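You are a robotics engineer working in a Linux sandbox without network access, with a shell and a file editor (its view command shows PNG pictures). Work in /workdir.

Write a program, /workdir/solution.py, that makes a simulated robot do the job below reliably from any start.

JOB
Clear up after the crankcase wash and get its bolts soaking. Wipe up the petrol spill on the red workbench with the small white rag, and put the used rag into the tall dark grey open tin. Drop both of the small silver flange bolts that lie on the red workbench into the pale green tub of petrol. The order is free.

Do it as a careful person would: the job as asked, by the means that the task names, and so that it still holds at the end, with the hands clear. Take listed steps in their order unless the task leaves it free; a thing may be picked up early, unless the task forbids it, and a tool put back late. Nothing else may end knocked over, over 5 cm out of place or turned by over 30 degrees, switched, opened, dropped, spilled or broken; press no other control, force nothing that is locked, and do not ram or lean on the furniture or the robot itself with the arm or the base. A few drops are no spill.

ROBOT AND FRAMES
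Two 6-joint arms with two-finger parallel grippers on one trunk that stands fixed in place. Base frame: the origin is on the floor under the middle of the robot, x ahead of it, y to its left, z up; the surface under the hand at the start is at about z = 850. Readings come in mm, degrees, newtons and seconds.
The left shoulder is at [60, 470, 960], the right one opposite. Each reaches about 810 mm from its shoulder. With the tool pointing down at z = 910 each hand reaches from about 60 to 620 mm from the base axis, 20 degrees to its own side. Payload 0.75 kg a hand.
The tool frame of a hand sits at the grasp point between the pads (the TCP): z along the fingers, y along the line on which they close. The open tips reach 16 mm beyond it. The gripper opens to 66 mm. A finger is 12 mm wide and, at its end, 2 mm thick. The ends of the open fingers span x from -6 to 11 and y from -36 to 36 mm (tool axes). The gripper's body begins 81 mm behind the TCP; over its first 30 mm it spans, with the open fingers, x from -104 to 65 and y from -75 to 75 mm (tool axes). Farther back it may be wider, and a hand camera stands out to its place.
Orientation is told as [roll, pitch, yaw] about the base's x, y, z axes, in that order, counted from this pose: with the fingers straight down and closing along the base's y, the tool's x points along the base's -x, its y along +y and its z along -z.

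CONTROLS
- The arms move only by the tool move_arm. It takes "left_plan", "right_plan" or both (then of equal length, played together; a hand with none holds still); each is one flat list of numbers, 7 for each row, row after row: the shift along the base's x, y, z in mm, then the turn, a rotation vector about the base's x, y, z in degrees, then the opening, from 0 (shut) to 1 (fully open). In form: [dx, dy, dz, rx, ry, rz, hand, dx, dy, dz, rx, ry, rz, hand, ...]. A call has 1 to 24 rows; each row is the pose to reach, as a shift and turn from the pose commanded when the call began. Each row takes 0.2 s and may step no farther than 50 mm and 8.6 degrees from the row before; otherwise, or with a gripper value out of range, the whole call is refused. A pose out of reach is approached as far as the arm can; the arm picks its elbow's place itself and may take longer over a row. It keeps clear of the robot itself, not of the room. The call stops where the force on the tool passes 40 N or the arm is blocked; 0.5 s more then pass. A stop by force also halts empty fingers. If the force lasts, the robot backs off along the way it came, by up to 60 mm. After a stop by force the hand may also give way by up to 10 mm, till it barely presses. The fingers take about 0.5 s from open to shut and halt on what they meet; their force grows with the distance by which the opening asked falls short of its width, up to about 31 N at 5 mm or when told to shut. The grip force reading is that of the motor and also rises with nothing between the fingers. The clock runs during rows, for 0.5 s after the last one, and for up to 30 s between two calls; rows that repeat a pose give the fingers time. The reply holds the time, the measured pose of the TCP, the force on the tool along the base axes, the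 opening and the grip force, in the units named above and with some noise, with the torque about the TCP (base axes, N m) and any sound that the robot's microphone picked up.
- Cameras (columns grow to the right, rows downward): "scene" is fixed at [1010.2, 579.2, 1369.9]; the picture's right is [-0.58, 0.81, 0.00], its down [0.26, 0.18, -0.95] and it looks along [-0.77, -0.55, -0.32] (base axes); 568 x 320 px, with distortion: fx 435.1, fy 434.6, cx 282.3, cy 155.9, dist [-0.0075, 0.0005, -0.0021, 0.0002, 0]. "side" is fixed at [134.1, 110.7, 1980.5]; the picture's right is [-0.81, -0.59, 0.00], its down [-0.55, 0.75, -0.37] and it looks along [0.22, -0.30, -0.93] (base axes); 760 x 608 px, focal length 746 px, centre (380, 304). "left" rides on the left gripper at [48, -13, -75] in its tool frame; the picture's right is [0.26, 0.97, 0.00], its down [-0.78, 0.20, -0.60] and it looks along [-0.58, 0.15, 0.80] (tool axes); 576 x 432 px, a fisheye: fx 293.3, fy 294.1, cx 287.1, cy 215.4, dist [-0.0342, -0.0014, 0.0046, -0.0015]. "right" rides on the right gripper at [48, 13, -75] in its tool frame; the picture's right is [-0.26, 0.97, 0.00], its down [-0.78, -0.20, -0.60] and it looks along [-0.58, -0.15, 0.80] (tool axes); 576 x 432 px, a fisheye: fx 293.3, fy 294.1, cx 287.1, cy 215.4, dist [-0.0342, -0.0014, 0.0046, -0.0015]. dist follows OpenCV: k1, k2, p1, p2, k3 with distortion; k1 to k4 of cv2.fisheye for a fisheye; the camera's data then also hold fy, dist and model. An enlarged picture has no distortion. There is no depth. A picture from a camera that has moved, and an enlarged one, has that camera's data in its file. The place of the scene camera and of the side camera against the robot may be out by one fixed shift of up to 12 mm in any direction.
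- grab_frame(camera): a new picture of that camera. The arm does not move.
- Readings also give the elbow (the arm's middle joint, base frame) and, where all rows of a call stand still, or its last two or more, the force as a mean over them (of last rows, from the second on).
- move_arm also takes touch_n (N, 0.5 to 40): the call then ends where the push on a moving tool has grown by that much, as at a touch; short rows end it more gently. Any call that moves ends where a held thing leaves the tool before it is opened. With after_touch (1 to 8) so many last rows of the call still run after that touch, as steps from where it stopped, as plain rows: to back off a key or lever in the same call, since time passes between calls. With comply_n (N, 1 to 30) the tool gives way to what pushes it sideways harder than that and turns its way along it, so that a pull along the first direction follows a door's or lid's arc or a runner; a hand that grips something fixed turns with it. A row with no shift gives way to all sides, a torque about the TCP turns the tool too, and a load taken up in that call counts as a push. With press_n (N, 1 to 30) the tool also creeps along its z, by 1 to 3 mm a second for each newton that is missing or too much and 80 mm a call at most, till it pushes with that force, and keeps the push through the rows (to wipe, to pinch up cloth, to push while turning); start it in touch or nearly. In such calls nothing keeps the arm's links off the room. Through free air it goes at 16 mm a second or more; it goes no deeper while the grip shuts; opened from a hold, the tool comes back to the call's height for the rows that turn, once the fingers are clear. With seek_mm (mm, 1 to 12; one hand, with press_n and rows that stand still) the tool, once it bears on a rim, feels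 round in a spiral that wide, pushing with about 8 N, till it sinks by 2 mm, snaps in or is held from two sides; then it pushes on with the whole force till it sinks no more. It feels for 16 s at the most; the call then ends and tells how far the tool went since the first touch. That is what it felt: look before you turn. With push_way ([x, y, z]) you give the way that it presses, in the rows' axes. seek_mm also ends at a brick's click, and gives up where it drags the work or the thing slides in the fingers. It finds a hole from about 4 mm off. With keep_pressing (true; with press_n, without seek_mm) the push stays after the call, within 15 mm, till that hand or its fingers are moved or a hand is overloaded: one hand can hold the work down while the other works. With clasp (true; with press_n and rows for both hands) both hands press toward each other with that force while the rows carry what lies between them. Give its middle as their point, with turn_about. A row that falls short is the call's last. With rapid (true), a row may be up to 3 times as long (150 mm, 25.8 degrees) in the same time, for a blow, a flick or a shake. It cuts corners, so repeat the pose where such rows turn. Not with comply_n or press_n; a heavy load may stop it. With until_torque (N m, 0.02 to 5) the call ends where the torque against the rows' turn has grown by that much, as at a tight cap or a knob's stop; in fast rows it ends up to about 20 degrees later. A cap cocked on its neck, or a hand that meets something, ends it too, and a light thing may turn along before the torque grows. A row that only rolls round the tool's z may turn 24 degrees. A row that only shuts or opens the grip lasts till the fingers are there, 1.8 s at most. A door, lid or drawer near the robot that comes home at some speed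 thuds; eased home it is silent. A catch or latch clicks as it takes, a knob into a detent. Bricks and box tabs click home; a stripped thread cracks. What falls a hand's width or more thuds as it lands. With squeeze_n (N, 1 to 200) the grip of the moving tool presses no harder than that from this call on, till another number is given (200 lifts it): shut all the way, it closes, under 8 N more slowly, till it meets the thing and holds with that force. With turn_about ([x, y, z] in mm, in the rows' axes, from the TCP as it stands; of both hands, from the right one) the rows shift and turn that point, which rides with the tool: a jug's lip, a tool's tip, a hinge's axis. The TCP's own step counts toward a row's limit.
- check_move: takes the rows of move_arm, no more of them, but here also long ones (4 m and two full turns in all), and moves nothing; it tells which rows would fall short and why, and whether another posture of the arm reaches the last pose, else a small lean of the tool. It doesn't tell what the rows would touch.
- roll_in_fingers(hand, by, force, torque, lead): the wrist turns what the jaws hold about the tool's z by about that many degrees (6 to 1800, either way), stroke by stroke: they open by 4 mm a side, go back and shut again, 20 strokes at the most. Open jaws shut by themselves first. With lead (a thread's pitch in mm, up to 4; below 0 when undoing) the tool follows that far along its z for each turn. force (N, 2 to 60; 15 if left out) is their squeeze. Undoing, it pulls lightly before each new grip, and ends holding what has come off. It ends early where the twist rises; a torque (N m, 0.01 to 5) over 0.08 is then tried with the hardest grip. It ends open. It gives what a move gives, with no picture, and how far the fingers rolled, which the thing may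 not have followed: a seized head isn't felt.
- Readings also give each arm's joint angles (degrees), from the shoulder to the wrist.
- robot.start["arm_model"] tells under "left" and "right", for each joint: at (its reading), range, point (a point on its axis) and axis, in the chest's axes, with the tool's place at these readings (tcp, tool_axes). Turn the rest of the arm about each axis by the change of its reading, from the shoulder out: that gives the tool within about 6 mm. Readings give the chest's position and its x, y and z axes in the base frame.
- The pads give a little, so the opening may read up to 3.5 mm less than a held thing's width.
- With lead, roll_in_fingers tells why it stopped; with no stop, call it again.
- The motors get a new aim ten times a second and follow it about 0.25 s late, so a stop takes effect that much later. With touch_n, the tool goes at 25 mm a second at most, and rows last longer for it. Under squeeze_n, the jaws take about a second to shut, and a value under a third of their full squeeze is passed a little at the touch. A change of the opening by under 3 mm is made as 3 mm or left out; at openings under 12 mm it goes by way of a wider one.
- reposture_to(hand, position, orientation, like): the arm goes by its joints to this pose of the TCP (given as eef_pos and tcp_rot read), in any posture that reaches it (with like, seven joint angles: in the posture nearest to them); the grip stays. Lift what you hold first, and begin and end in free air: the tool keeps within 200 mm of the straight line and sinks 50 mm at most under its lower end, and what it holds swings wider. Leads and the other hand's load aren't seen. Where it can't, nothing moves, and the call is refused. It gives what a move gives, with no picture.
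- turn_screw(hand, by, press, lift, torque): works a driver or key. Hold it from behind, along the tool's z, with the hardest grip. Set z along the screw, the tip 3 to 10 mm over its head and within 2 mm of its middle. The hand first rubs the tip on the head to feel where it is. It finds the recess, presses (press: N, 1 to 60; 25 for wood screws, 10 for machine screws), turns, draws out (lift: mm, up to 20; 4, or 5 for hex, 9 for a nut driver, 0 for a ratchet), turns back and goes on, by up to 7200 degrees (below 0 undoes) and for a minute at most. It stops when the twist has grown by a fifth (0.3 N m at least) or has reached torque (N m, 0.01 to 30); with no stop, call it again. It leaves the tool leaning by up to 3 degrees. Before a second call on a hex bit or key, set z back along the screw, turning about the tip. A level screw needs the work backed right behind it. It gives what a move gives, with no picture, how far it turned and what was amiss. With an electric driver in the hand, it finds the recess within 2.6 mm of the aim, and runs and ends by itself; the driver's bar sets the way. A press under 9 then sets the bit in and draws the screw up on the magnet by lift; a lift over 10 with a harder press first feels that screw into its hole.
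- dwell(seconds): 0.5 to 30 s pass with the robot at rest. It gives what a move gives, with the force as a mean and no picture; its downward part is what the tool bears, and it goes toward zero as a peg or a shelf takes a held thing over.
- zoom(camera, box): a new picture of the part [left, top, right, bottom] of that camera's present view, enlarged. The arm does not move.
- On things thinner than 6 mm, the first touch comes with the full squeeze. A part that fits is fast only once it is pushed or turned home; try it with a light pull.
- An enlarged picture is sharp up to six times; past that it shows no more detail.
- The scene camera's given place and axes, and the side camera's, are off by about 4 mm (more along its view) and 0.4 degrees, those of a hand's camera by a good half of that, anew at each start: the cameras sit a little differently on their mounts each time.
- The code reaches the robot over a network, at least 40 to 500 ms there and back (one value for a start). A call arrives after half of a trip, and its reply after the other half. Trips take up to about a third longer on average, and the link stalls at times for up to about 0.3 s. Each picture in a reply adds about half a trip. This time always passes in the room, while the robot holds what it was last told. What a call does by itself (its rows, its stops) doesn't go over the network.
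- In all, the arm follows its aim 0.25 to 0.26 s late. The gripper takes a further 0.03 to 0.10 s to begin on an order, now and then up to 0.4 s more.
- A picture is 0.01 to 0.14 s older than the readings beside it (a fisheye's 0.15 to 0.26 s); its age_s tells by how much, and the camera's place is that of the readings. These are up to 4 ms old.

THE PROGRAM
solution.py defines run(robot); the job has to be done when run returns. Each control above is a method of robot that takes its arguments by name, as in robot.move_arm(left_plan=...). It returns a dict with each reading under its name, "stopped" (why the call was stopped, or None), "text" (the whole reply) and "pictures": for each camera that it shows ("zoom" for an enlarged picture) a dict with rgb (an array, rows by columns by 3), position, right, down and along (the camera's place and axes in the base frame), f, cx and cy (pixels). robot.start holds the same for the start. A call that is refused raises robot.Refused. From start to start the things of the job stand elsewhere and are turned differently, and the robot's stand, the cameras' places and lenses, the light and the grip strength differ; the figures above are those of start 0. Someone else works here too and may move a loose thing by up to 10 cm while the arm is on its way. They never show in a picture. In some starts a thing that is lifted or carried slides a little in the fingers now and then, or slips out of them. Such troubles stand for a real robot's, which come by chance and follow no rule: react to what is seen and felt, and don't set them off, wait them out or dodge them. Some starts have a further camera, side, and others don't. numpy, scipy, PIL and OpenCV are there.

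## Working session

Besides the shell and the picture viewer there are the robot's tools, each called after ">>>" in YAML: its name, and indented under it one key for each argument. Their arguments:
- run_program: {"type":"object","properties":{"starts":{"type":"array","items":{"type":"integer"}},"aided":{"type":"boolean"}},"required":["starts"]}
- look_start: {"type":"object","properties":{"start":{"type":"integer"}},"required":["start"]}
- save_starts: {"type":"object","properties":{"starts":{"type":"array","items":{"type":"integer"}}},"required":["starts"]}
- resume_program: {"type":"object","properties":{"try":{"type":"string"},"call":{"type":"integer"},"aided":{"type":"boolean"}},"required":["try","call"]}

Start 0 reads:
t: 0.0
left_eef_pos: [300.3, 470.4, 1157.9]
left_tcp_rot: [-0.1, 0.4, 0.0]
left_force: [0.3, -0.7, 0.3]
left_torque: [0.05, -0.06, -0.03]
left_width: 66.0
left_finger_force: 0.0
left_joint angles: [-0.1, -19.2, 0.0, 90.8, 0.1, 108.9, -0.2]
left_elbow: [17.0, 469.9, 1262.9]
right_eef_pos: [289.6, -302.7, 1217.1]
right_tcp_rot: [-0.3, 0.2, 0.1]
right_force: [0.6, -0.1, -0.3]
right_torque: [0.0, -0.01, 0.01]
right_width: 66.0
right_finger_force: 0.0
right_joint angles: [36.1, -6.2, 0.0, 65.7, -0.1, 120.9, 35.9]
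right_elbow: [82.2, -454.0, 1264.9]
chest position: [-0.0, -0.1, 960.1]
chest axes: [[1.0, 0.0004, 0.0], [-0.0004, 1.0, 0.0], [0.0, 0.0, 1.0]]
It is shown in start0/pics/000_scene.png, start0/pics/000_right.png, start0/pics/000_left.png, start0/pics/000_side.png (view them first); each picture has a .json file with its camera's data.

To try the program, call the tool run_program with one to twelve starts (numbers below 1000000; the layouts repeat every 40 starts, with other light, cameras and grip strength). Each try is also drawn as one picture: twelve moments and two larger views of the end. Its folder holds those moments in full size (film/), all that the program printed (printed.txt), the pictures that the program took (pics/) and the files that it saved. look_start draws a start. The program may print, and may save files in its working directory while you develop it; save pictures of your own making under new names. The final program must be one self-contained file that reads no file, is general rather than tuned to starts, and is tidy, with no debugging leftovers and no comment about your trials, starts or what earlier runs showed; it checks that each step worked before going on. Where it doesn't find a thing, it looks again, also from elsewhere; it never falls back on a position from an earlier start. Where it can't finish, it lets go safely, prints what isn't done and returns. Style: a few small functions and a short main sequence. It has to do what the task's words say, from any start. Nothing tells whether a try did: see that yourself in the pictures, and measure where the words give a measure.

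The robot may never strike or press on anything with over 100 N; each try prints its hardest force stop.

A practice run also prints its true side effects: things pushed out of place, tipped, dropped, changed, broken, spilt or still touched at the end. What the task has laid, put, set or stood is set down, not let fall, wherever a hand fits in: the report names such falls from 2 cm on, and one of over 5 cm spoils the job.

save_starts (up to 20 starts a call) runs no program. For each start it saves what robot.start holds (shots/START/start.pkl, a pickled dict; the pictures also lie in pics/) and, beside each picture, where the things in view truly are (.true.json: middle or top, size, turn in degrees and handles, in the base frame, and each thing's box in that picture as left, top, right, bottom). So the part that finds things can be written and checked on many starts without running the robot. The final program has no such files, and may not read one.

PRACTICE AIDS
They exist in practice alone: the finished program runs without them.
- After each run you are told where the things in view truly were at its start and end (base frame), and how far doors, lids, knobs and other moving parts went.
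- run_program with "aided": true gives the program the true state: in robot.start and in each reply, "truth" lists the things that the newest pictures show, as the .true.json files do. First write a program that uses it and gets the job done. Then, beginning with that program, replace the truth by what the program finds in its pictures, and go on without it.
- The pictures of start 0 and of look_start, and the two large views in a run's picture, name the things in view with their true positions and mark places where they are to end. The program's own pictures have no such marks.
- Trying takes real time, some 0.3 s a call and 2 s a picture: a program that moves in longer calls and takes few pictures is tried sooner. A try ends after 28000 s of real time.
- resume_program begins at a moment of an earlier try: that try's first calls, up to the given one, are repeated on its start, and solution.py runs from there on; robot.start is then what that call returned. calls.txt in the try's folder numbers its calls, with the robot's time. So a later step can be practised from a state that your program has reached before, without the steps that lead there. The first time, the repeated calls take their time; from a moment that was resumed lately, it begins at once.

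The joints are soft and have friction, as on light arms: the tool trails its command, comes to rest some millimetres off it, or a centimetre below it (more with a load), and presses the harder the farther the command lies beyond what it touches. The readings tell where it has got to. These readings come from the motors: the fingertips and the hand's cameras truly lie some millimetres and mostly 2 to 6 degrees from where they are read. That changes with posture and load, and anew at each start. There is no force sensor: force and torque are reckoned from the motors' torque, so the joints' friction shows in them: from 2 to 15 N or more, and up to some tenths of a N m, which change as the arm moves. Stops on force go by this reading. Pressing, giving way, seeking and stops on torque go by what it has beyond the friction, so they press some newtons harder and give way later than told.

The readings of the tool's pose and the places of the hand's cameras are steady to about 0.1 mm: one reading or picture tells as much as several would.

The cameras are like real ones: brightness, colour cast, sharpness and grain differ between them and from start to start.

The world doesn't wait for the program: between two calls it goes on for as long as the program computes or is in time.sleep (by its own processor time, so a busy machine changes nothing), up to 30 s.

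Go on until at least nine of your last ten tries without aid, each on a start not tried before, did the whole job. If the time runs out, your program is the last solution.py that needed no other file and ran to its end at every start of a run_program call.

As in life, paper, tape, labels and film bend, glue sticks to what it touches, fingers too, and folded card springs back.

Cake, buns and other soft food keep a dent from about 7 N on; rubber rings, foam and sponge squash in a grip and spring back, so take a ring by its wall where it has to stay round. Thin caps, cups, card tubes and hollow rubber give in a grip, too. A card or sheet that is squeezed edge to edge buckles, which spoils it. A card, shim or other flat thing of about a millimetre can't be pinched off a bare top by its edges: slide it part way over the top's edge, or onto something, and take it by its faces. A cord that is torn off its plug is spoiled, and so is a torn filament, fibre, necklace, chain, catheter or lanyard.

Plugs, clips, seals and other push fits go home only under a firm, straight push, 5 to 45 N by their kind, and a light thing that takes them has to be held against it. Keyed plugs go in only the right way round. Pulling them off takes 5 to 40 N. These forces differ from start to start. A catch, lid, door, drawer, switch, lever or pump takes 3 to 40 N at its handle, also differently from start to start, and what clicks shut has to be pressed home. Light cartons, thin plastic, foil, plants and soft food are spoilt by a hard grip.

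```bash
cd /workdir; ls -laR . | head -50; cat start0/pics/*.json
```

```text
.:
total 16
drwxr-xr-x  4 agent agent 4096 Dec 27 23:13 .
drwxr-xr-x 22 root  root  4096 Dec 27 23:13 ..
drwxr-xr-x  2 agent agent 4096 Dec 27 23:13 pics
drwxr-xr-x  3 agent agent 4096 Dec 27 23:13 start0

./pics:
total 8
drwxr-xr-x 2 agent agent 4096 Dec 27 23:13 .
drwxr-xr-x 4 agent agent 4096 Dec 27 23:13 ..

./start0:
total 12
drwxr-xr-x 3 agent agent 4096 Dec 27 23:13 .
drwxr-xr-x 4 agent agent 4096 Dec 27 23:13 ..
drwxr-xr-x 2 agent agent 4096 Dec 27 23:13 pics

./start0/pics:
total 1720
drwxr-xr-x 2 agent agent   4096 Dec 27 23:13 .
drwxr-xr-x 3 agent agent   4096 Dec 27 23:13 ..
-rw-r--r-- 1 agent agent    272 Jan  1  1970 000_left.json
-rw-r--r-- 1 agent agent 357844 Jan  1  1970 000_left.png
-rw-r--r-- 1 agent agent    274 Jan  1  1970 000_right.json
-rw-r--r-- 1 agent agent 345954 Jan  1  1970 000_right.png
-rw-r--r-- 1 agent agent    273 Jan  1  1970 000_scene.json
-rw-r--r-- 1 agent agent 285865 Jan  1  1970 000_scene.png
-rw-r--r-- 1 agent agent    197 Jan  1  1970 000_side.json
-rw-r--r-- 1 agent agent 737526 Jan  1  1970 000_side.png
{"position": [252.3, 458.4, 1233.7], "right": [-0.2548, 0.967, 0.0025], "down": [0.7816, 0.2044, 0.5893], "along": [0.5694, 0.152, -0.8079], "f": 293.3, "cx": 287.1, "cy": 215.4, "fy": 294.1, "dist": [-0.0342, -0.0014, 0.0046, -0.0015], "model": "fisheye", "age_s": 0.243}{"position": [242.8, -289.2, 1292.2], "right": [0.255, 0.9669, -0.0059], "down": [0.7793, -0.202, 0.5931], "along": [0.5723, -0.1559, -0.805], "f": 293.3, "cx": 287.1, "cy": 215.4, "fy": 294.1, "dist": [-0.0342, -0.0014, 0.0046, -0.0015], "model": "fisheye", "age_s": 0.253}{"position": [1010.2, 579.2, 1369.9], "right": [-0.581, 0.8139, 0.0], "down": [0.2572, 0.1836, -0.9488], "along":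 [-0.7722, -0.5512, -0.316], "f": 435.1, "cx": 282.3, "cy": 155.9, "fy": 434.6, "dist": [-0.0075, 0.0005, -0.0021, 0.0002, 0], "model": "radial", "age_s": 0.06}{"position": [134.1, 110.7, 1980.5], "right": [-0.8058, -0.5921, 0.0], "down": [-0.5491, 0.7472, -0.3744], "along": [0.2217, -0.3017, -0.9273], "f": 746.2, "cx": 380.0, "cy": 304.0, "age_s": 0.056}
```

View /workdir/start0/pics/000_scene.png

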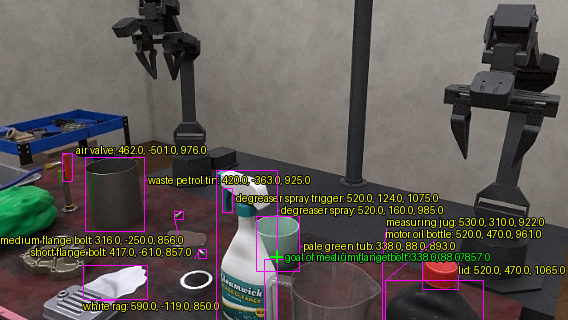

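View /workdir/start0/pics/000_right.png

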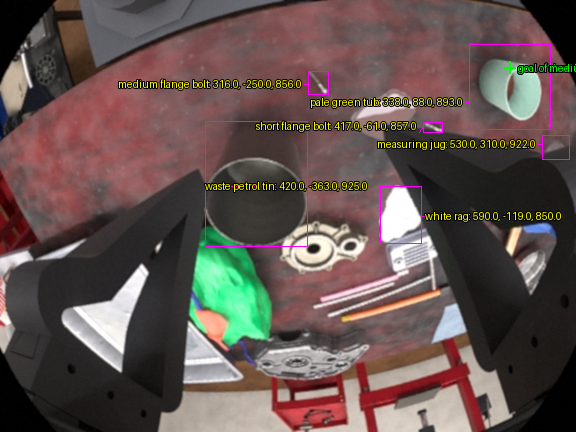

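View /workdir/start0/pics/000_left.png

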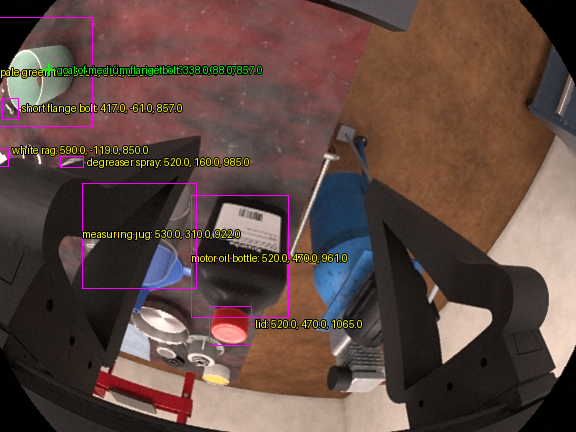

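View /workdir/start0/pics/000_side.png

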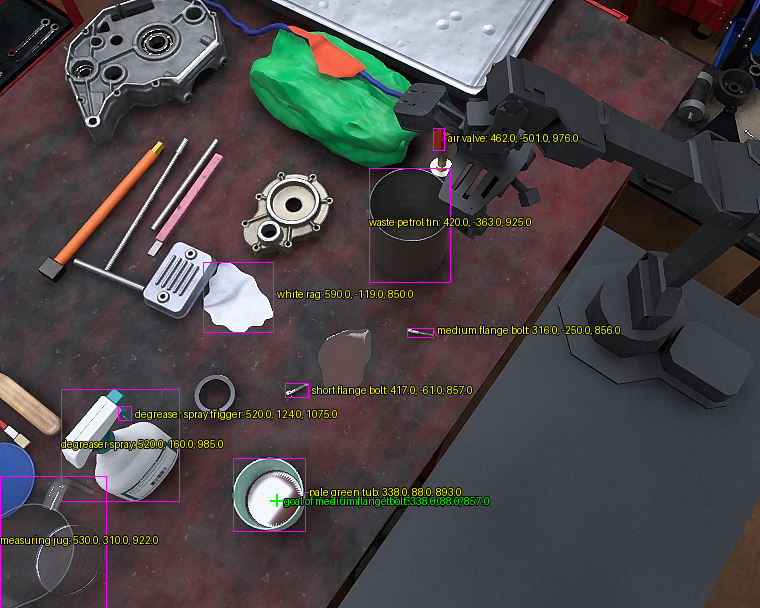

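>>> save_starts:
  starts: [0,1,2,3,4,5,6,7,8,9,10,11,12,13,14,15,16,17,18,19]

```text
shots/0: start.pkl, pics/000_scene.true.json, pics/000_right.true.json, pics/000_left.true.json, pics/000_side.true.json
shots/1: start.pkl, pics/000_scene.true.json, pics/000_right.true.json, pics/000_left.true.json, pics/000_side.true.json
shots/2: start.pkl, pics/000_scene.true.json, pics/000_right.true.json, pics/000_left.true.json, pics/000_side.true.json
shots/3: start.pkl, pics/000_scene.true.json, pics/000_right.true.json, pics/000_left.true.json, pics/000_side.true.json
shots/4: start.pkl, pics/000_scene.true.json, pics/000_right.true.json, pics/000_left.true.json, pics/000_side.true.json
shots/5: start.pkl, pics/000_scene.true.json, pics/000_right.true.json, pics/000_left.true.json, pics/000_side.true.json
shots/6: start.pkl, pics/000_scene.true.json, pics/000_right.true.json, pics/000_left.true.json, pics/000_side.true.json
shots/7: start.pkl, pics/000_scene.true.json, pics/000_right.true.json, pics/000_left.true.json, pics/000_side.true.json
shots/8: start.pkl, pics/000_scene.true.json, pics/000_right.true.json, pics/000_left.true.json, pics/000_side.true.json
shots/9: start.pkl, pics/000_scene.true.json, pics/000_right.true.json, pics/000_left.true.json, pics/000_side.true.json
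shots/10: start.pkl, pics/000_scene.true.json, pics/000_right.true.json, pics/000_left.true.json, pics/000_side.true.json
shots/11: start.pkl, pics/000_scene.true.json, pics/000_right.true.json, pics/000_left.true.json, pics/000_side.true.json
shots/12: start.pkl, pics/000_scene.true.json, pics/000_right.true.json, pics/000_left.true.json, pics/000_side.true.json
shots/13: start.pkl, pics/000_scene.true.json, pics/000_right.true.json, pics/000_left.true.json, pics/000_side.true.json
shots/14: start.pkl, pics/000_scene.true.json, pics/000_right.true.json, pics/000_left.true.json, pics/000_side.true.json
shots/15: start.pkl, pics/000_scene.true.json, pics/000_right.true.json, pics/000_left.true.json, pics/000_side.true.json
shots/16: start.pkl, pics/000_scene.true.json, pics/000_right.true.json, pics/000_left.true.json, pics/000_side.true.json
shots/17: start.pkl, pics/000_scene.true.json, pics/000_right.true.json, pics/000_left.true.json, pics/000_side.true.json
shots/18: start.pkl, pics/000_scene.true.json, pics/000_right.true.json, pics/000_left.true.json, pics/000_side.true.json
shots/19: start.pkl, pics/000_scene.true.json, pics/000_right.true.json, pics/000_left.true.json, pics/000_side.true.json
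```

```bash
cd /workdir; ls -R shots | head -40; nproc; free -g; python3 -c "import cv2,scipy,numpy,sys;print(cv2.__version__,scipy.__version__,numpy.__version__,sys.version)"; pip list 2>/dev/null
```

```text
shots:
0
1
10
11
12
13
14
15
16
17
18
19
2
3
4
5
6
7
8
9

shots/0:
pics
start.pkl

shots/0/pics:
000_left.json
000_left.png
000_left.true.json
000_right.json
000_right.png
000_right.true.json
000_scene.json
000_scene.png
000_scene.true.json
000_side.json
000_side.png
000_side.true.json

2
               total        used        free      shared  buff/cache   available
Mem:               3           0           3           0           0           3
Swap:              0           0           0
4.12.0 1.16.1 2.3.5 3.13.15 (main, Aug  5 2026, 12:25:43) [GCC 15.3.0]
```

```bash
cd /workdir; cat shots/0/pics/000_side.true.json; echo; python3 -c "
import pickle
s=pickle.load(open('shots/0/start.pkl','rb'))
for k,v in s.items():
    if k=='pictures':
        for c,p in v.items(): print(c,{a:(b if a!='rgb' else b.shape) for a,b in p.items()})
    else: print(k,repr(v))
"
```

```text
{"time_s": 0.0, "things": [{"name": "white rag", "centre": [590.0, -119.0, 850.0], "corners": [[525.0, -136.0, 850.0], [643.0, -166.0, 850.0], [633.0, -87.0, 850.0], [558.0, -78.0, 850.0]], "top_z": 851.0, "own_corners": [[651.0, -162.0, 851.0], [627.0, -82.0, 850.0], [548.0, -85.0, 850.0], [530.0, -140.0, 850.0]], "lies_open": 1.0, "box": [203, 262, 273, 332]}, {"name": "waste petrol tin", "centre": [420.0, -363.0, 925.0], "size": [124.0, 124.0, 150.0], "yaw": 2.0, "tilt": 0, "foot_top_z": [850.0, 1000.0], "box": [369, 168, 450, 282]}, {"name": "short flange bolt", "centre": [417.0, -61.0, 857.0], "size": [37.0, 11.0, 13.0], "yaw": -116.0, "tilt": 1, "foot_top_z": [850.0, 863.0], "box": [285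, 383, 308, 397]}, {"name": "pale green tub", "centre": [338.0, 88.0, 893.0], "size": [96.0, 94.0, 85.0], "yaw": -176.0, "tilt": 0, "foot_top_z": [850.0, 935.0], "box": [233, 458, 305, 531]}, {"name": "medium flange bolt", "centre": [316.0, -250.0, 856.0], "size": [42.0, 11.0, 13.0], "yaw": -153.0, "tilt": 1, "foot_top_z": [850.0, 863.0], "box": [407, 328, 433, 337]}, {"name": "lid", "centre": [520.0, 470.0, 1065.0], "size": [40.0, 40.0, 22.0], "yaw": 90.0, "tilt": 0, "foot_top_z": [1054.0, 1076.0]}, {"name": "motor oil bottle", "centre": [520.0, 470.0, 961.0], "size": [117.0, 58.0, 223.0], "yaw": 90.0, "tilt": 0, "foot_top_z": [850.0, 1073.0]}, {"name": "air valve", "centre": [462.0, -501.0, 976.0], "handles": [[462.0, -500.0, 998.0]], "moves": "turns", "axis": [0.0, 1.0, 0.0], "pivot": [462.0, -505.0, 950.0], "now": 0.0, "shut_open": [0.0, 90.0], "box": [433, 128, 444, 150]}, {"name": "measuring jug", "centre": [530.0, 310.0, 922.0], "size": [173.0, 120.0, 145.0], "yaw": -70.0, "tilt": 0, "foot_top_z": [850.0, 995.0], "handles": [[557.0, 235.0, 930.0]], "box": [0, 476, 106, 608]}, {"name": "degreaser spray trigger", "centre": [520.0, 124.0, 1075.0], "handles": [[520.0, 117.0, 1070.0]], "moves": "turns", "axis": [1.0, 0.0, 0.0], "pivot": [520.0, 128.0, 1098.0], "now": -0.0, "shut_open": [0.0, 20.0], "box": [118, 406, 131, 420]}, {"name": "degreaser spray", "centre": [520.0, 160.0, 985.0], "size": [111.0, 58.0, 270.0], "yaw": 90.0, "tilt": 0, "foot_top_z": [850.0, 1120.0], "box": [61, 389, 179, 501]}]}
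stopped None
text 't: 0.0\nleft_eef_pos: [300.3, 470.4, 1157.9]\nleft_tcp_rot: [-0.1, 0.4, 0.0]\nleft_force: [0.3, -0.7, 0.3]\nleft_torque: [0.05, -0.06, -0.03]\nleft_width: 66.0\nleft_finger_force: 0.0\nleft_joint angles: [-0.1, -19.2, 0.0, 90.8, 0.1, 108.9, -0.2]\nleft_elbow: [17.0, 469.9, 1262.9]\nright_eef_pos: [289.6, -302.7, 1217.1]\nright_tcp_rot: [-0.3, 0.2, 0.1]\nright_force: [0.6, -0.1, -0.3]\nright_torque: [0.0, -0.01, 0.01]\nright_width: 66.0\nright_finger_force: 0.0\nright_joint angles: [36.1, -6.2, 0.0, 65.7, -0.1, 120.9, 35.9]\nright_elbow: [82.2, -454.0, 1264.9]\nchest position: [-0.0, -0.1, 960.1]\nchest axes: [[1.0, 0.0004, 0.0], [-0.0004, 1.0, 0.0], [0.0, 0.0, 1.0]]'
t 0.0
left_eef_pos [300.3, 470.4, 1157.9]
left_tcp_rot [-0.1, 0.4, 0.0]
left_force [0.3, -0.7, 0.3]
left_torque [0.05, -0.06, -0.03]
left_width 66.0
left_finger_force 0.0
left_joint angles [-0.1, -19.2, 0.0, 90.8, 0.1, 108.9, -0.2]
left_elbow [17.0, 469.9, 1262.9]
right_eef_pos [289.6, -302.7, 1217.1]
right_tcp_rot [-0.3, 0.2, 0.1]
right_force [0.6, -0.1, -0.3]
right_torque [0.0, -0.01, 0.01]
right_width 66.0
right_finger_force 0.0
right_joint angles [36.1, -6.2, 0.0, 65.7, -0.1, 120.9, 35.9]
right_elbow [82.2, -454.0, 1264.9]
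chest position [-0.0, -0.1, 960.1]
chest axes [[1.0, 0.0004, 0.0], [-0.0004, 1.0, 0.0], [0.0, 0.0, 1.0]]
scene {'position': array([1010.2,  579.2, 1369.9]), 'right': array([-0.581 ,  0.8139,  0.    ]), 'down': array([ 0.2572,  0.1836, -0.9488]), 'along': array([-0.7722, -0.5512, -0.316 ]), 'f': 435.1, 'cx': 282.3, 'cy': 155.9, 'fy': 434.6, 'dist': array([-0.0075,  0.0005, -0.0021,  0.0002,  0.    ]), 'model': 'radial', 'age_s': 0.06, 'rgb': (320, 568, 3)}
right {'position': array([ 242.8, -289.2, 1292.2]), 'right': array([ 0.255 ,  0.9669, -0.0059]), 'down': array([ 0.7793, -0.202 ,  0.5931]), 'along': array([ 0.5723, -0.1559, -0.805 ]), 'f': 293.3, 'cx': 287.1, 'cy': 215.4, 'fy': 294.1, 'dist': array([-0.0342, -0.0014,  0.0046, -0.0015]), 'model': 'fisheye', 'age_s': 0.253, 'rgb': (432, 576, 3)}
left {'position': array([ 252.3,  458.4, 1233.7]), 'right': array([-0.2548,  0.967 ,  0.0025]), 'down': array([0.7816, 0.2044, 0.5893]), 'along': array([ 0.5694,  0.152 , -0.8079]), 'f': 293.3, 'cx': 287.1, 'cy': 215.4, 'fy': 294.1, 'dist': array([-0.0342, -0.0014,  0.0046, -0.0015]), 'model': 'fisheye', 'age_s': 0.243, 'rgb': (432, 576, 3)}
side {'position': array([ 134.1,  110.7, 1980.5]), 'right': array([-0.8058, -0.5921,  0.    ]), 'down': array([-0.5491,  0.7472, -0.3744]), 'along': array([ 0.2217, -0.3017, -0.9273]), 'f': 746.2, 'cx': 380.0, 'cy': 304.0, 'age_s': 0.056, 'rgb': (608, 760, 3)}
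arm_model {'left': {'at': [-0.14, -19.24, 0.0, 90.81, 0.08, 108.92, -0.2], 'range': [[-175.0, 175.0], [-104.0, 70.0], [0.0, 0.0], [2.0, 178.0], [-175.0, 175.0], [-105.0, 126.0], [-175.0, 175.0]], 'point': [[60.0, 470.0, -48.0], [60.0, 470.0, 0.0], [60.0, 470.0, 0.0], [17.4, 469.9, 302.9], [207.1, 470.4, 366.1], [302.0, 470.6, 397.7], [301.1, 470.5, 293.0]], 'axis': [[0.0, 0.0, -1.0], [-0.0025, 1.0, 0.0], [0.0, 0.0, 0.0], [-0.0025, 1.0, 0.0], [-0.9487, -0.0024, -0.3162], [-0.002, 1.0, -0.0013], [0.0085, 0.0013, 1.0]], 'slides': [False, False, False, False, False, False, False], 'tcp': [300.4, 470.3, 198.0], 'tool_axes': [[-1.0, 0.0006, 0.0077], [0.0006, 1.0, -0.0014], [-0.0077, -0.0013, -1.0]]}, 'right': {'at': [36.14, -6.17, 0.0, 65.67, -0.12, 120.91, 35.94], 'range': [[-175.0, 175.0], [-104.0, 70.0], [0.0, 0.0], [2.0, 178.0], [-175.0, 175.0], [-105.0, 126.0], [-175.0, 175.0]], 'point': [[60.0, -470.0, -48.1], [60.0, -470.0, 0.0], [60.0, -470.0, 0.0], [81.8, -454.1, 304.7], [220.9, -352.5, 406.2], [290.5, -301.7, 456.9], [290.0, -302.3, 352.2]], 'axis': [[0.0, 0.0, 1.0], [-0.5897, 0.8076, 0.0], [0.0, 0.0, 0.0], [-0.5897, 0.8076, 0.0], [0.6959, 0.5081, 0.5076], [-0.5889, 0.8082, -0.0018], [-0.0047, -0.0056, -1.0]], 'slides': [False, False, False, False, False, False, False], 'tcp': [289.7, -302.8, 257.2], 'tool_axes': [[-1.0, -0.0016, 0.0039], [-0.0017, 1.0, -0.0056], [-0.0039, -0.0056, -1.0]]}}
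```

```bash
cd /workdir; cat > mont.py <<'E'
import cv2,numpy as np,sys
def mont(ims,cols,scale=1.0):
    ims=[cv2.resize(i,None,fx=scale,fy=scale,interpolation=cv2.INTER_AREA if scale<1 else cv2.INTER_CUBIC) if scale!=1 else i for i in ims]
    h=max(i.shape[0] for i in ims);w=max(i.shape[1] for i in ims)
    rows=(len(ims)+cols-1)//cols
    o=np.zeros((rows*h,cols*w,3),np.uint8)
    for k,i in enumerate(ims):
        o[k//cols*h:k//cols*h+i.shape[0],k%cols*w:k%cols*w+i.shape[1]]=i
    return o
def lab(i,t):
    i=i.copy();cv2.putText(i,str(t),(5,22),0,0.7,(0,255,255),2);return i
E
mkdir -p v; python3 -c "
from mont import *
for c,cols,sc in (('side',3,0.8),('right',3,1),('scene',3,1)):
  for j in range(3):
    ims=[lab(cv2.imread(f'shots/{s}/pics/000_{c}.png'),s) for s in range(1+j*6,7+j*6)]
    cv2.imwrite(f'v/{c}{j}.jpg',mont(ims,cols,sc),[1,92])
"
python3 - <<'E'
import json,pickle,glob
for s in range(20):
    d={}
    for c in ('side','scene','right','left'):
        t=json.load(open(f'/workdir/shots/{s}/pics/000_{c}.true.json'))
        if s==0 and c=='side': print(type(t))
    st=pickle.load(open(f'/workdir/shots/{s}/start.pkl','rb'))
    print(s,st['left_eef_pos'],st['right_eef_pos'],st['chest position'],[ (c,p['rgb'].shape[:2],[round(x) for x in p['position']],p['f']) for c,p in st['pictures'].items() if c in('side','scene','right')])
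E
```

```text
<class 'dict'>
0 [300.3, 470.4, 1157.9] [289.6, -302.7, 1217.1] [-0.0, -0.1, 960.1] [('scene', (320, 568), [1010, 579, 1370], 435.1), ('right', (432, 576), [243, -289, 1292], 293.3), ('side', (608, 760), [134, 111, 1980], 746.2)]
1 [300.6, 469.6, 1184.1] [266.5, -234.2, 1187.7] [-0.2, -0.0, 959.9] [('scene', (320, 568), [1281, -66, 1292], 385.7), ('right', (432, 576), [219, -221, 1262], 293.3), ('side', (608, 760), [394, -165, 2043], 723.1)]
2 [300.0, 470.0, 1182.8] [276.5, -221.3, 1187.4] [-0.1, 0.1, 960.1] [('scene', (320, 568), [688, 833, 1397], 435.1), ('right', (432, 576), [229, -208, 1263], 293.3), ('side', (608, 760), [476, 169, 1994], 835.2)]
3 [271.3, 227.8, 1187.4] [300.6, -470.3, 1158.5] [0.0, 0.1, 960.0] [('scene', (320, 568), [1256, -158, 1357], 398.0), ('right', (432, 576), [253, -458, 1234], 293.3), ('side', (608, 760), [588, -57, 1986], 657.9)]
4 [266.0, 322.5, 1188.2] [300.8, -470.0, 1158.1] [-0.0, 0.0, 960.0] [('scene', (320, 568), [1253, 49, 1379], 377.4), ('right', (432, 576), [254, -458, 1234], 293.3), ('side', (608, 760), [392, 139, 2031], 761.5)]
5 [305.2, 337.3, 1187.9] [300.9, -470.6, 1158.2] [-0.1, -0.1, 960.0] [('scene', (320, 568), [1448, -595, 1405], 435.1), ('right', (432, 576), [254, -458, 1233], 293.3), ('side', (608, 760), [496, -152, 1996], 821.5)]
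6 [307.0, 284.6, 1188.0] [300.2, -470.0, 1158.6] [-0.0, 0.1, 960.1] [('scene', (320, 568), [-498, 336, 1286], 424.3), ('right', (432, 576), [253, -458, 1234], 293.3), ('side', (608, 760), [607, -153, 1960], 656.1)]
7 [300.7, 469.7, 1158.1] [266.3, -233.9, 1212.4] [-0.1, -0.0, 960.2] [('scene', (320, 568), [648, 895, 1236], 435.1), ('right', (432, 576), [219, -220, 1288], 293.3), ('side', (608, 760), [405, 17, 1994], 828.0)]
8 [274.0, 316.9, 1188.0] [300.9, -469.7, 1158.2] [-0.1, 0.0, 960.0] [('scene', (320, 568), [-467, 315, 1391], 415.6), ('right', (432, 576), [253, -457, 1233], 293.3), ('side', (608, 760), [6, -67, 1957], 656.9)]
9 [300.3, 470.6, 1158.0] [283.0, -212.9, 1208.3] [-0.1, -0.1, 959.9] [('scene', (320, 568), [590, -884, 1330], 373.9), ('right', (432, 576), [236, -200, 1284], 293.3), ('side', (608, 760), [579, 3, 2004], 553.9)]
10 [300.9, 469.7, 1185.2] [267.1, -232.9, 1187.4] [-0.1, 0.1, 960.0] [('scene', (320, 568), [1161, -318, 1334], 349.7), ('right', (432, 576), [219, -220, 1262], 293.3), ('side', (608, 760), [513, 201, 1969], 759.9)]
11 [300.7, 470.3, 1183.2] [254.2, -139.6, 1186.8] [-0.0, -0.1, 960.1] [('scene', (320, 568), [1208, -65, 1321], 352.2), ('right', (432, 576), [206, -127, 1262], 293.3), ('side', (608, 760), [345, 362, 1932], 674.3)]
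12 [310.0, 281.4, 1187.5] [300.6, -470.2, 1157.9] [0.1, -0.1, 959.9] [('scene', (320, 568), [1158, -492, 1252], 435.1), ('right', (432, 576), [253, -457, 1233], 293.3), ('side', (608, 760), [851, -26, 2291], 835.2)]
13 [300.5, 469.8, 1185.1] [273.1, -225.5, 1187.8] [0.3, 0.1, 960.0] [('scene', (320, 568), [1170, -229, 1450], 373.3), ('right', (432, 576), [226, -212, 1263], 293.3), ('side', (608, 760), [344, 150, 2014], 722.7)]
14 [267.2, 232.7, 1187.3] [300.4, -469.7, 1158.6] [-0.1, -0.2, 960.0] [('scene', (320, 568), [1206, -67, 1307], 351.2), ('right', (432, 576), [254, -457, 1234], 293.3), ('side', (608, 760), [539, -289, 1929], 835.2)]
15 [300.5, 470.5, 1184.1] [294.2, -197.6, 1187.4] [-0.1, 0.2, 960.0] [('scene', (320, 568), [670, 868, 1281], 435.1), ('right', (432, 576), [246, -185, 1262], 293.3), ('side', (608, 760), [431, 133, 2038], 774.6)]
16 [300.4, 470.3, 1184.0] [286.9, -208.1, 1187.4] [0.0, -0.1, 960.0] [('scene', (320, 568), [119, 899, 1247], 435.1), ('right', (432, 576), [240, -194, 1262], 293.3), ('side', (608, 760), [606, 30, 2021], 537.7)]
17 [262.3, 325.8, 1188.0] [300.5, -470.8, 1158.4] [-0.1, -0.0, 960.0] [('scene', (320, 568), [1122, -466, 1382], 432.8), ('right', (432, 576), [254, -458, 1234], 293.3), ('side', (608, 760), [359, 55, 1999], 761.4)]
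18 [283.6, 212.7, 1186.8] [300.3, -470.0, 1158.5] [0.0, 0.0, 960.0] [('scene', (320, 568), [1154, 397, 1342], 351.2), ('right', (432, 576), [252, -457, 1234], 293.3), ('side', (608, 760), [565, -178, 1978], 835.2)]
19 [300.7, 470.1, 1182.0] [278.9, -218.1, 1187.8] [-0.1, -0.0, 959.9] [('scene', (320, 568), [1178, -46, 1354], 366.2), ('right', (432, 576), [231, -204, 1263], 293.3), ('side', (608, 760), [441, 208, 1994], 835.2)]
```

View /workdir/v/side0.jpg

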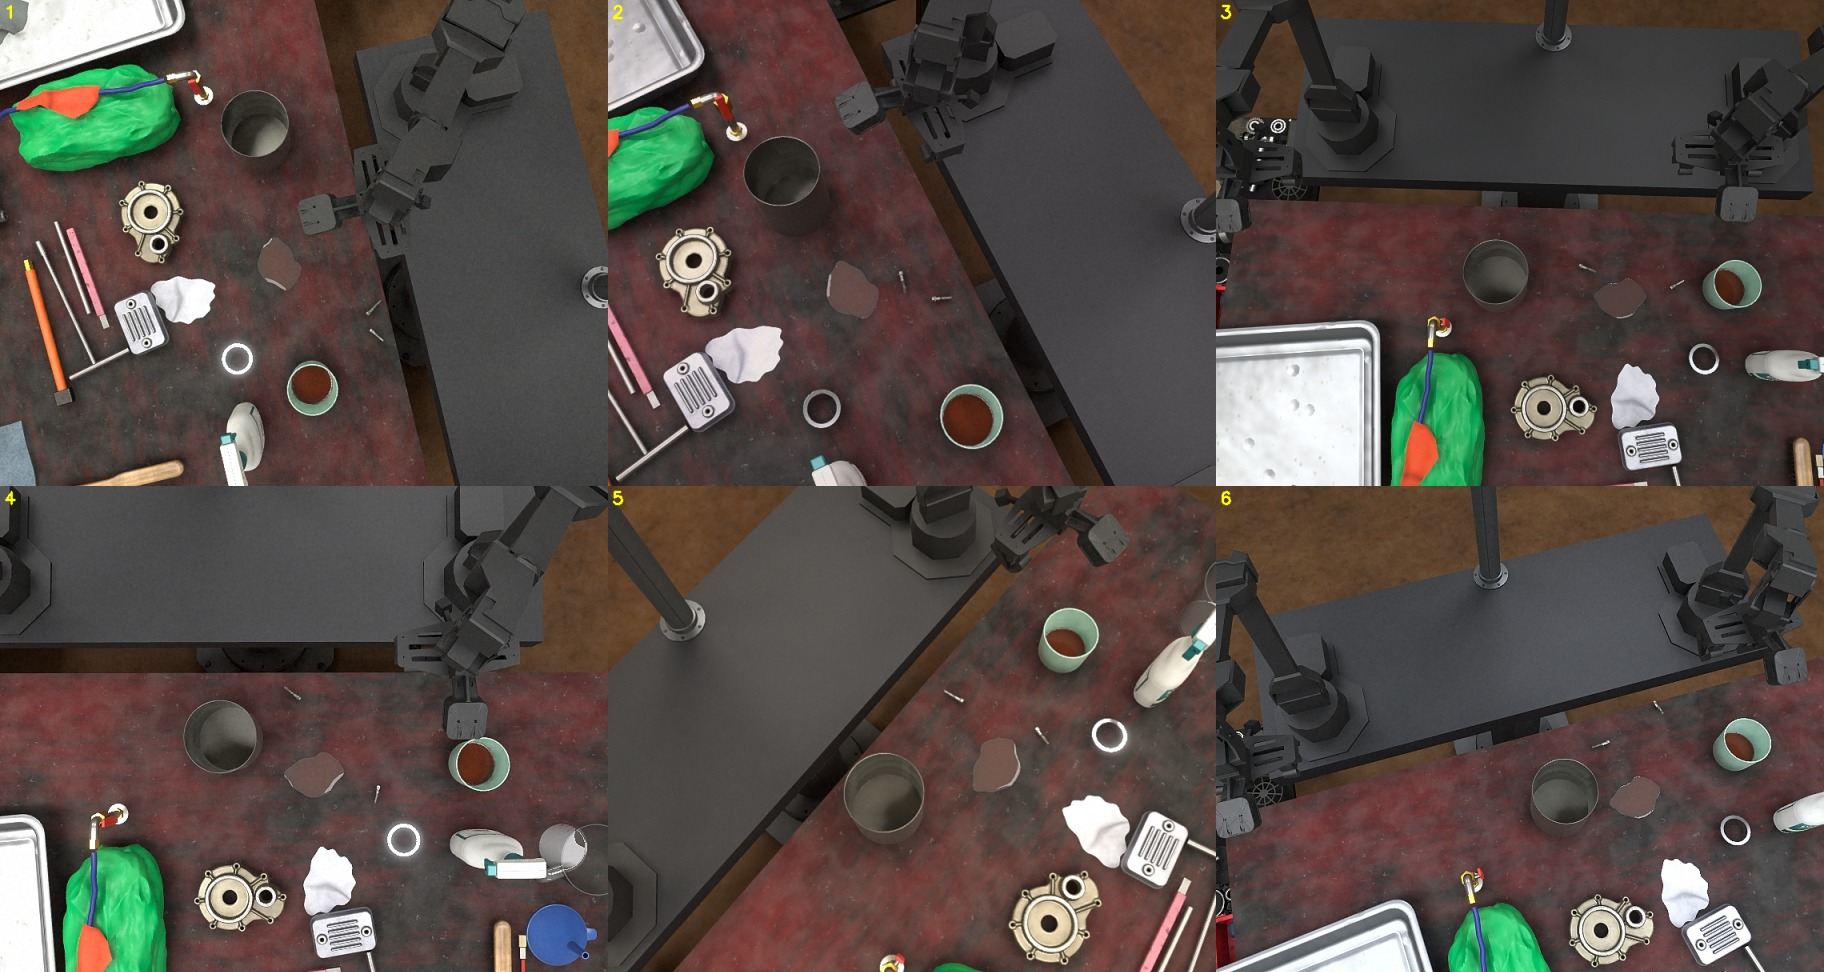

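View /workdir/v/side1.jpg

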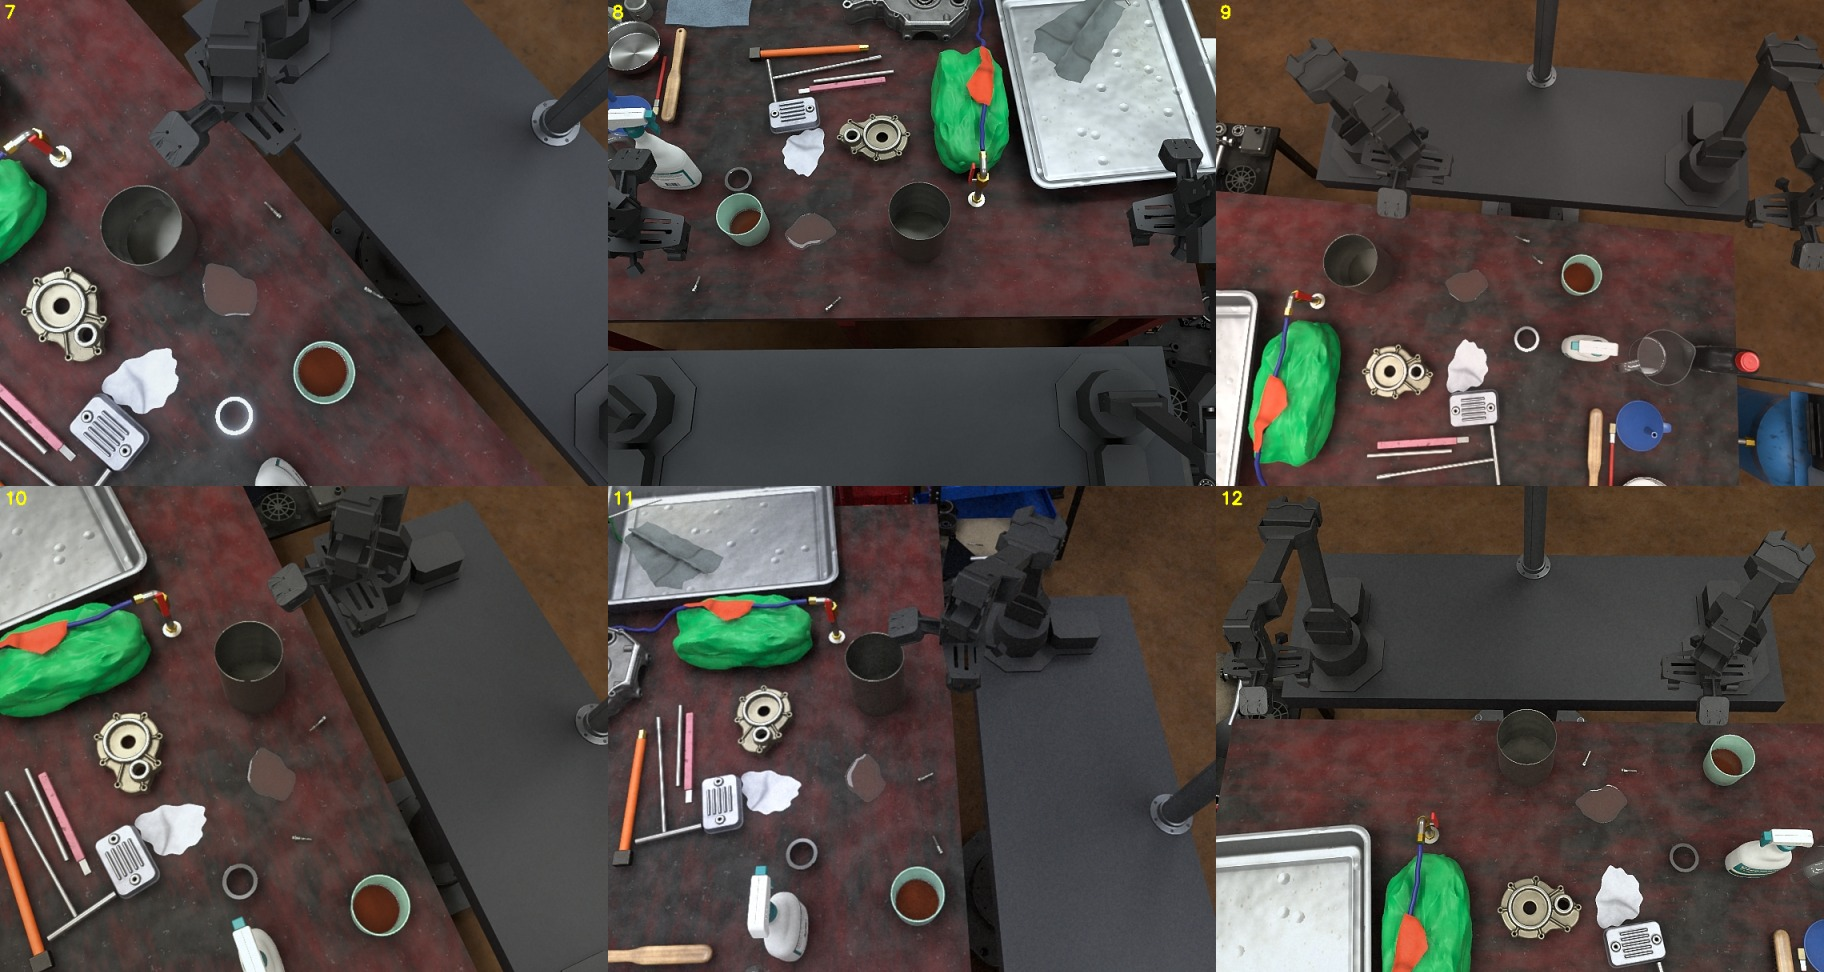

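View /workdir/v/scene0.jpg

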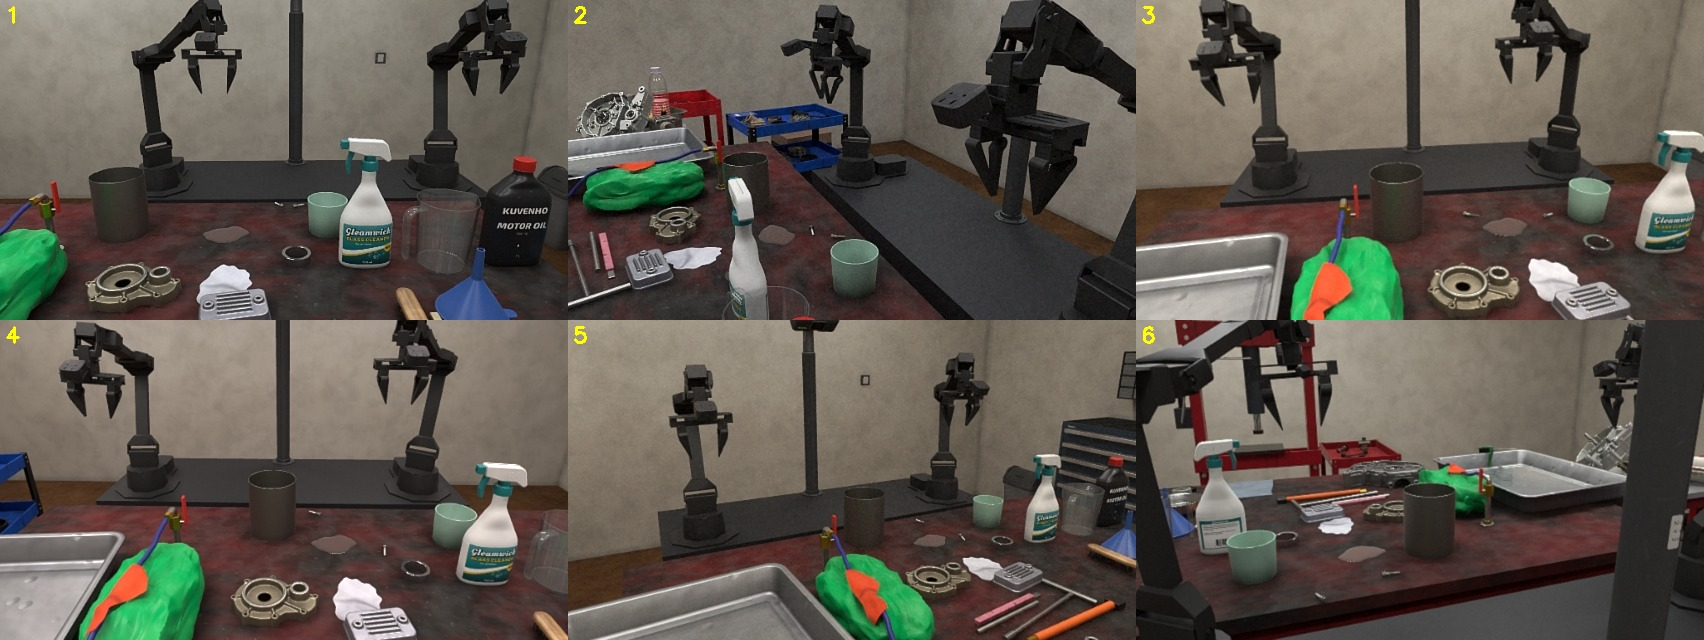

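```bash
cd /workdir; cat > truth.py <<'E'
import json,pickle,glob
def truth(s):
    d={}
    for f in glob.glob(f'/workdir/shots/{s}/pics/*.true.json'):
        for t in json.load(open(f))['things']: d.setdefault(t['name'],t)
    return d
def start(s): return pickle.load(open(f'/workdir/shots/{s}/start.pkl','rb'))
E
python3 - <<'E'
from truth import *
names=set()
for s in range(20):
    d=truth(s); names|=set(d)
    o=[]
    for n,t in d.items():
        if n in('lid','air valve','degreaser spray trigger'): continue
        o.append(f"{n.replace(' flange bolt','').replace('waste petrol ','').replace('pale green ','').replace('white ','').replace('motor ','').replace('measuring ','').replace('degreaser ','')}:{[int(x) for x in t['centre']]}"+(f"{[int(x) for x in t['size']]}" if 'size' in t and ('bolt' in n or 'tub' in n or 'tin' in n) else ''))
    print(s,' '.join(sorted(o)).replace(', ',','))
print(names)
E
```

```text
0 jug:[530,310,922] medium:[316,-250,856][42,11,13] oil bottle:[520,470,961] rag:[590,-119,850] short:[417,-61,857][37,11,13] spray:[520,160,985] tin:[420,-363,925][124,124,150] tub:[338,88,893][96,94,85]
1 jug:[580,260,922] medium:[267,-67,856][42,11,13] oil bottle:[570,420,961] rag:[640,-169,850] short:[275,-12,857][37,11,13] tin:[418,-453,925][124,124,150] tub:[425,51,893][96,94,85]
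2 jug:[580,310,922] medium:[350,-121,856][42,11,13] oil bottle:[570,470,961] rag:[640,-119,850] short:[300,-67,857][37,11,13] tin:[465,-339,925][124,124,150] tub:[351,136,893][96,94,85]
3 chrome collar:[560,320,860] medium:[376,82,856][42,11,13] rag:[640,181,850] short:[405,274,857][37,11,13] spray:[570,460,985] tin:[414,-110,925][124,124,150] tub:[412,372,893][96,94,85]
4 chrome collar:[560,320,860] medium:[280,110,856][42,11,13] rag:[640,181,850] short:[475,271,857][37,11,13] spray:[570,460,985] tin:[368,-9,925][124,124,150] tub:[416,452,893][96,94,85]
5 chrome collar:[560,320,860] medium:[298,206,856][42,11,13] rag:[640,181,850] short:[468,247,857][37,11,13] spray:[570,460,985] tin:[338,-29,925][124,124,150] tub:[398,404,893][96,94,85]
6 chrome collar:[560,320,860] medium:[305,117,856][42,11,13] rag:[640,181,850] short:[257,271,857][37,11,13] spray:[570,460,985] tin:[412,-11,925][124,124,150] tub:[400,390,893][96,94,85]
7 jug:[580,310,922] medium:[288,-206,856][42,11,13] oil bottle:[570,470,961] rag:[640,-119,850] short:[251,17,857][37,11,13] tin:[470,-290,925][124,124,150] tub:[402,60,893][96,94,85]
8 chrome collar:[560,320,860] medium:[270,93,856][42,11,13] rag:[640,181,850] short:[316,388,857][37,11,13] spray:[570,460,985] tin:[422,-91,925][124,124,150] tub:[445,286,893][96,94,85]
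9 jug:[580,310,922] medium:[302,-13,856][42,11,13] oil bottle:[570,470,961] rag:[640,-119,850] short:[354,31,857][37,11,13] tin:[422,-401,925][124,124,150] tub:[396,140,893][96,94,85]
10 jug:[580,310,922] medium:[314,-208,856][42,11,13] oil bottle:[570,470,961] rag:[640,-119,850] short:[429,-11,857][37,11,13] tin:[399,-334,925][124,124,150] tub:[358,154,893][96,94,85]
11 jug:[580,360,922] medium:[290,56,856][42,11,13] oil bottle:[570,520,961] rag:[640,-69,850] short:[307,-92,857][37,11,13] spray:[570,210,985] tin:[409,-308,925][124,124,150] tub:[334,167,893][96,94,85]
12 chrome collar:[560,320,860] medium:[333,121,856][42,11,13] rag:[640,181,850] short:[362,215,857][37,11,13] spray:[570,460,985] tin:[338,-17,925][124,124,150] tub:[352,427,893][96,94,85]
13 jug:[580,310,922] medium:[310,-188,856][42,11,13] oil bottle:[570,470,961] rag:[640,-119,850] short:[272,-41,857][37,11,13] tin:[420,-396,925][124,124,150] tub:[344,70,893][96,94,85]
14 chrome collar:[560,320,860] medium:[263,169,856][42,11,13] rag:[640,181,850] short:[482,231,857][37,11,13] tin:[463,-5,925][124,124,150] tub:[369,328,893][96,94,85]
15 jug:[580,310,922] medium:[294,-148,856][42,11,13] oil bottle:[570,470,961] rag:[640,-119,850] short:[283,28,857][37,11,13] tin:[462,-441,925][124,124,150] tub:[398,115,893][96,94,85]
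16 jug:[580,260,922] medium:[288,-67,856][42,11,13] oil bottle:[570,420,961] rag:[640,-169,850] short:[342,24,857][37,11,13] tin:[437,-442,925][124,124,150] tub:[450,50,893][96,94,85]
17 chrome collar:[560,320,860] medium:[302,193,856][42,11,13] rag:[640,181,850] short:[338,360,857][37,11,13] spray:[570,460,985] tin:[407,-47,925][124,124,150] tub:[324,281,893][96,94,85]
18 chrome collar:[560,320,860] medium:[406,84,856][42,11,13] rag:[640,181,850] short:[321,176,857][37,11,13] tin:[454,-45,925][124,124,150] tub:[347,380,893][96,94,85]
19 jug:[530,310,922] medium:[268,-236,856][42,11,13] oil bottle:[520,470,961] rag:[590,-119,850] short:[208,34,857][37,11,13] spray:[520,160,985] tin:[413,-365,925][124,124,150] tub:[316,123,893][96,94,85]
{'air valve', 'pale green tub', 'motor oil bottle', 'degreaser spray trigger', 'short flange bolt', 'chrome collar', 'lid', 'waste petrol tin', 'measuring jug', 'degreaser spray', 'white rag', 'medium flange bolt'}
```

```bash
cd /workdir; cat > solution.py <<'E'
import numpy as np, pickle, time
from scipy.spatial.transform import Rotation as Rot
LOG=[]
def rot(r): return Rot.from_euler('xyz',r,degrees=True)
class A:
    def __init__(s,robot,h):
        s.r=robot;s.h=h;s.p=np.array(robot.start[h+'_eef_pos'],float);s.R=rot(robot.start[h+'_tcp_rot']);s.g=1.0
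    def go(s,p,R=None,g=None,**kw):
        p=np.array(p,float);R=s.R if R is None else R;g=s.g if g is None else g
        rv=(R*s.R.inv()).as_rotvec(degrees=True);d=p-s.p
        n=max(1,int(np.ceil(max(np.linalg.norm(d)/40,np.linalg.norm(rv)/8))))
        rows=[]
        for i in range(1,n+1): rows+=list(d*i/n)+list(rv*i/n)+[g]
        t=time.time()
        o=s.r.move_arm(**{s.h+'_plan':[float(x) for x in rows]},**kw)
        s.p=p;s.R=R;s.g=g
        print('cmd',p,R.as_euler('xyz',degrees=True).round(1),'->',o[s.h+'_eef_pos'],o[s.h+'_tcp_rot'],o[s.h+'_force'],o['stopped'],list(o.get('pictures',{})),round(time.time()-t,1))
        LOG.append(o)
        return o
def run(robot):
    a=A(robot,'right')
    o=a.go([300,-200,1150]);print(o['text']);print(list(o))
    o=robot.grab_frame(camera='right');print(o['text'],list(o));LOG.append(o)
    for p in ([380,-150,1050],[400,-150,950],[316,-250,950],[316,-250,900],[380,-100,1050]):
        a.go(p)
        LOG.append(robot.grab_frame(camera='right'))
    a.go([580,-120,950],Rot.from_euler('yz',[-25,33],degrees=True))
    LOG.append(robot.grab_frame(camera='right'))
    o=robot.zoom(camera='right',box=[188,100,388,250]);print(o['text'],{k:v for k,v in o['pictures']['zoom'].items() if k!='rgb'},o['pictures']['zoom']['rgb'].shape);LOG.append(o)
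    o=robot.zoom(camera='scene',box=[150,200,250,280]);print(o['text'],{k:v for k,v in o['pictures']['zoom'].items() if k!='rgb'},o['pictures']['zoom']['rgb'].shape);LOG.append(o)
    o=robot.check_move(right_plan=[100,50,0,0,0,0,1]);print(o)
    o=robot.dwell(seconds=0.5);print(o['text'])
    pickle.dump(LOG,open('log.pkl','wb'))
E
```

```text
(no output)
```

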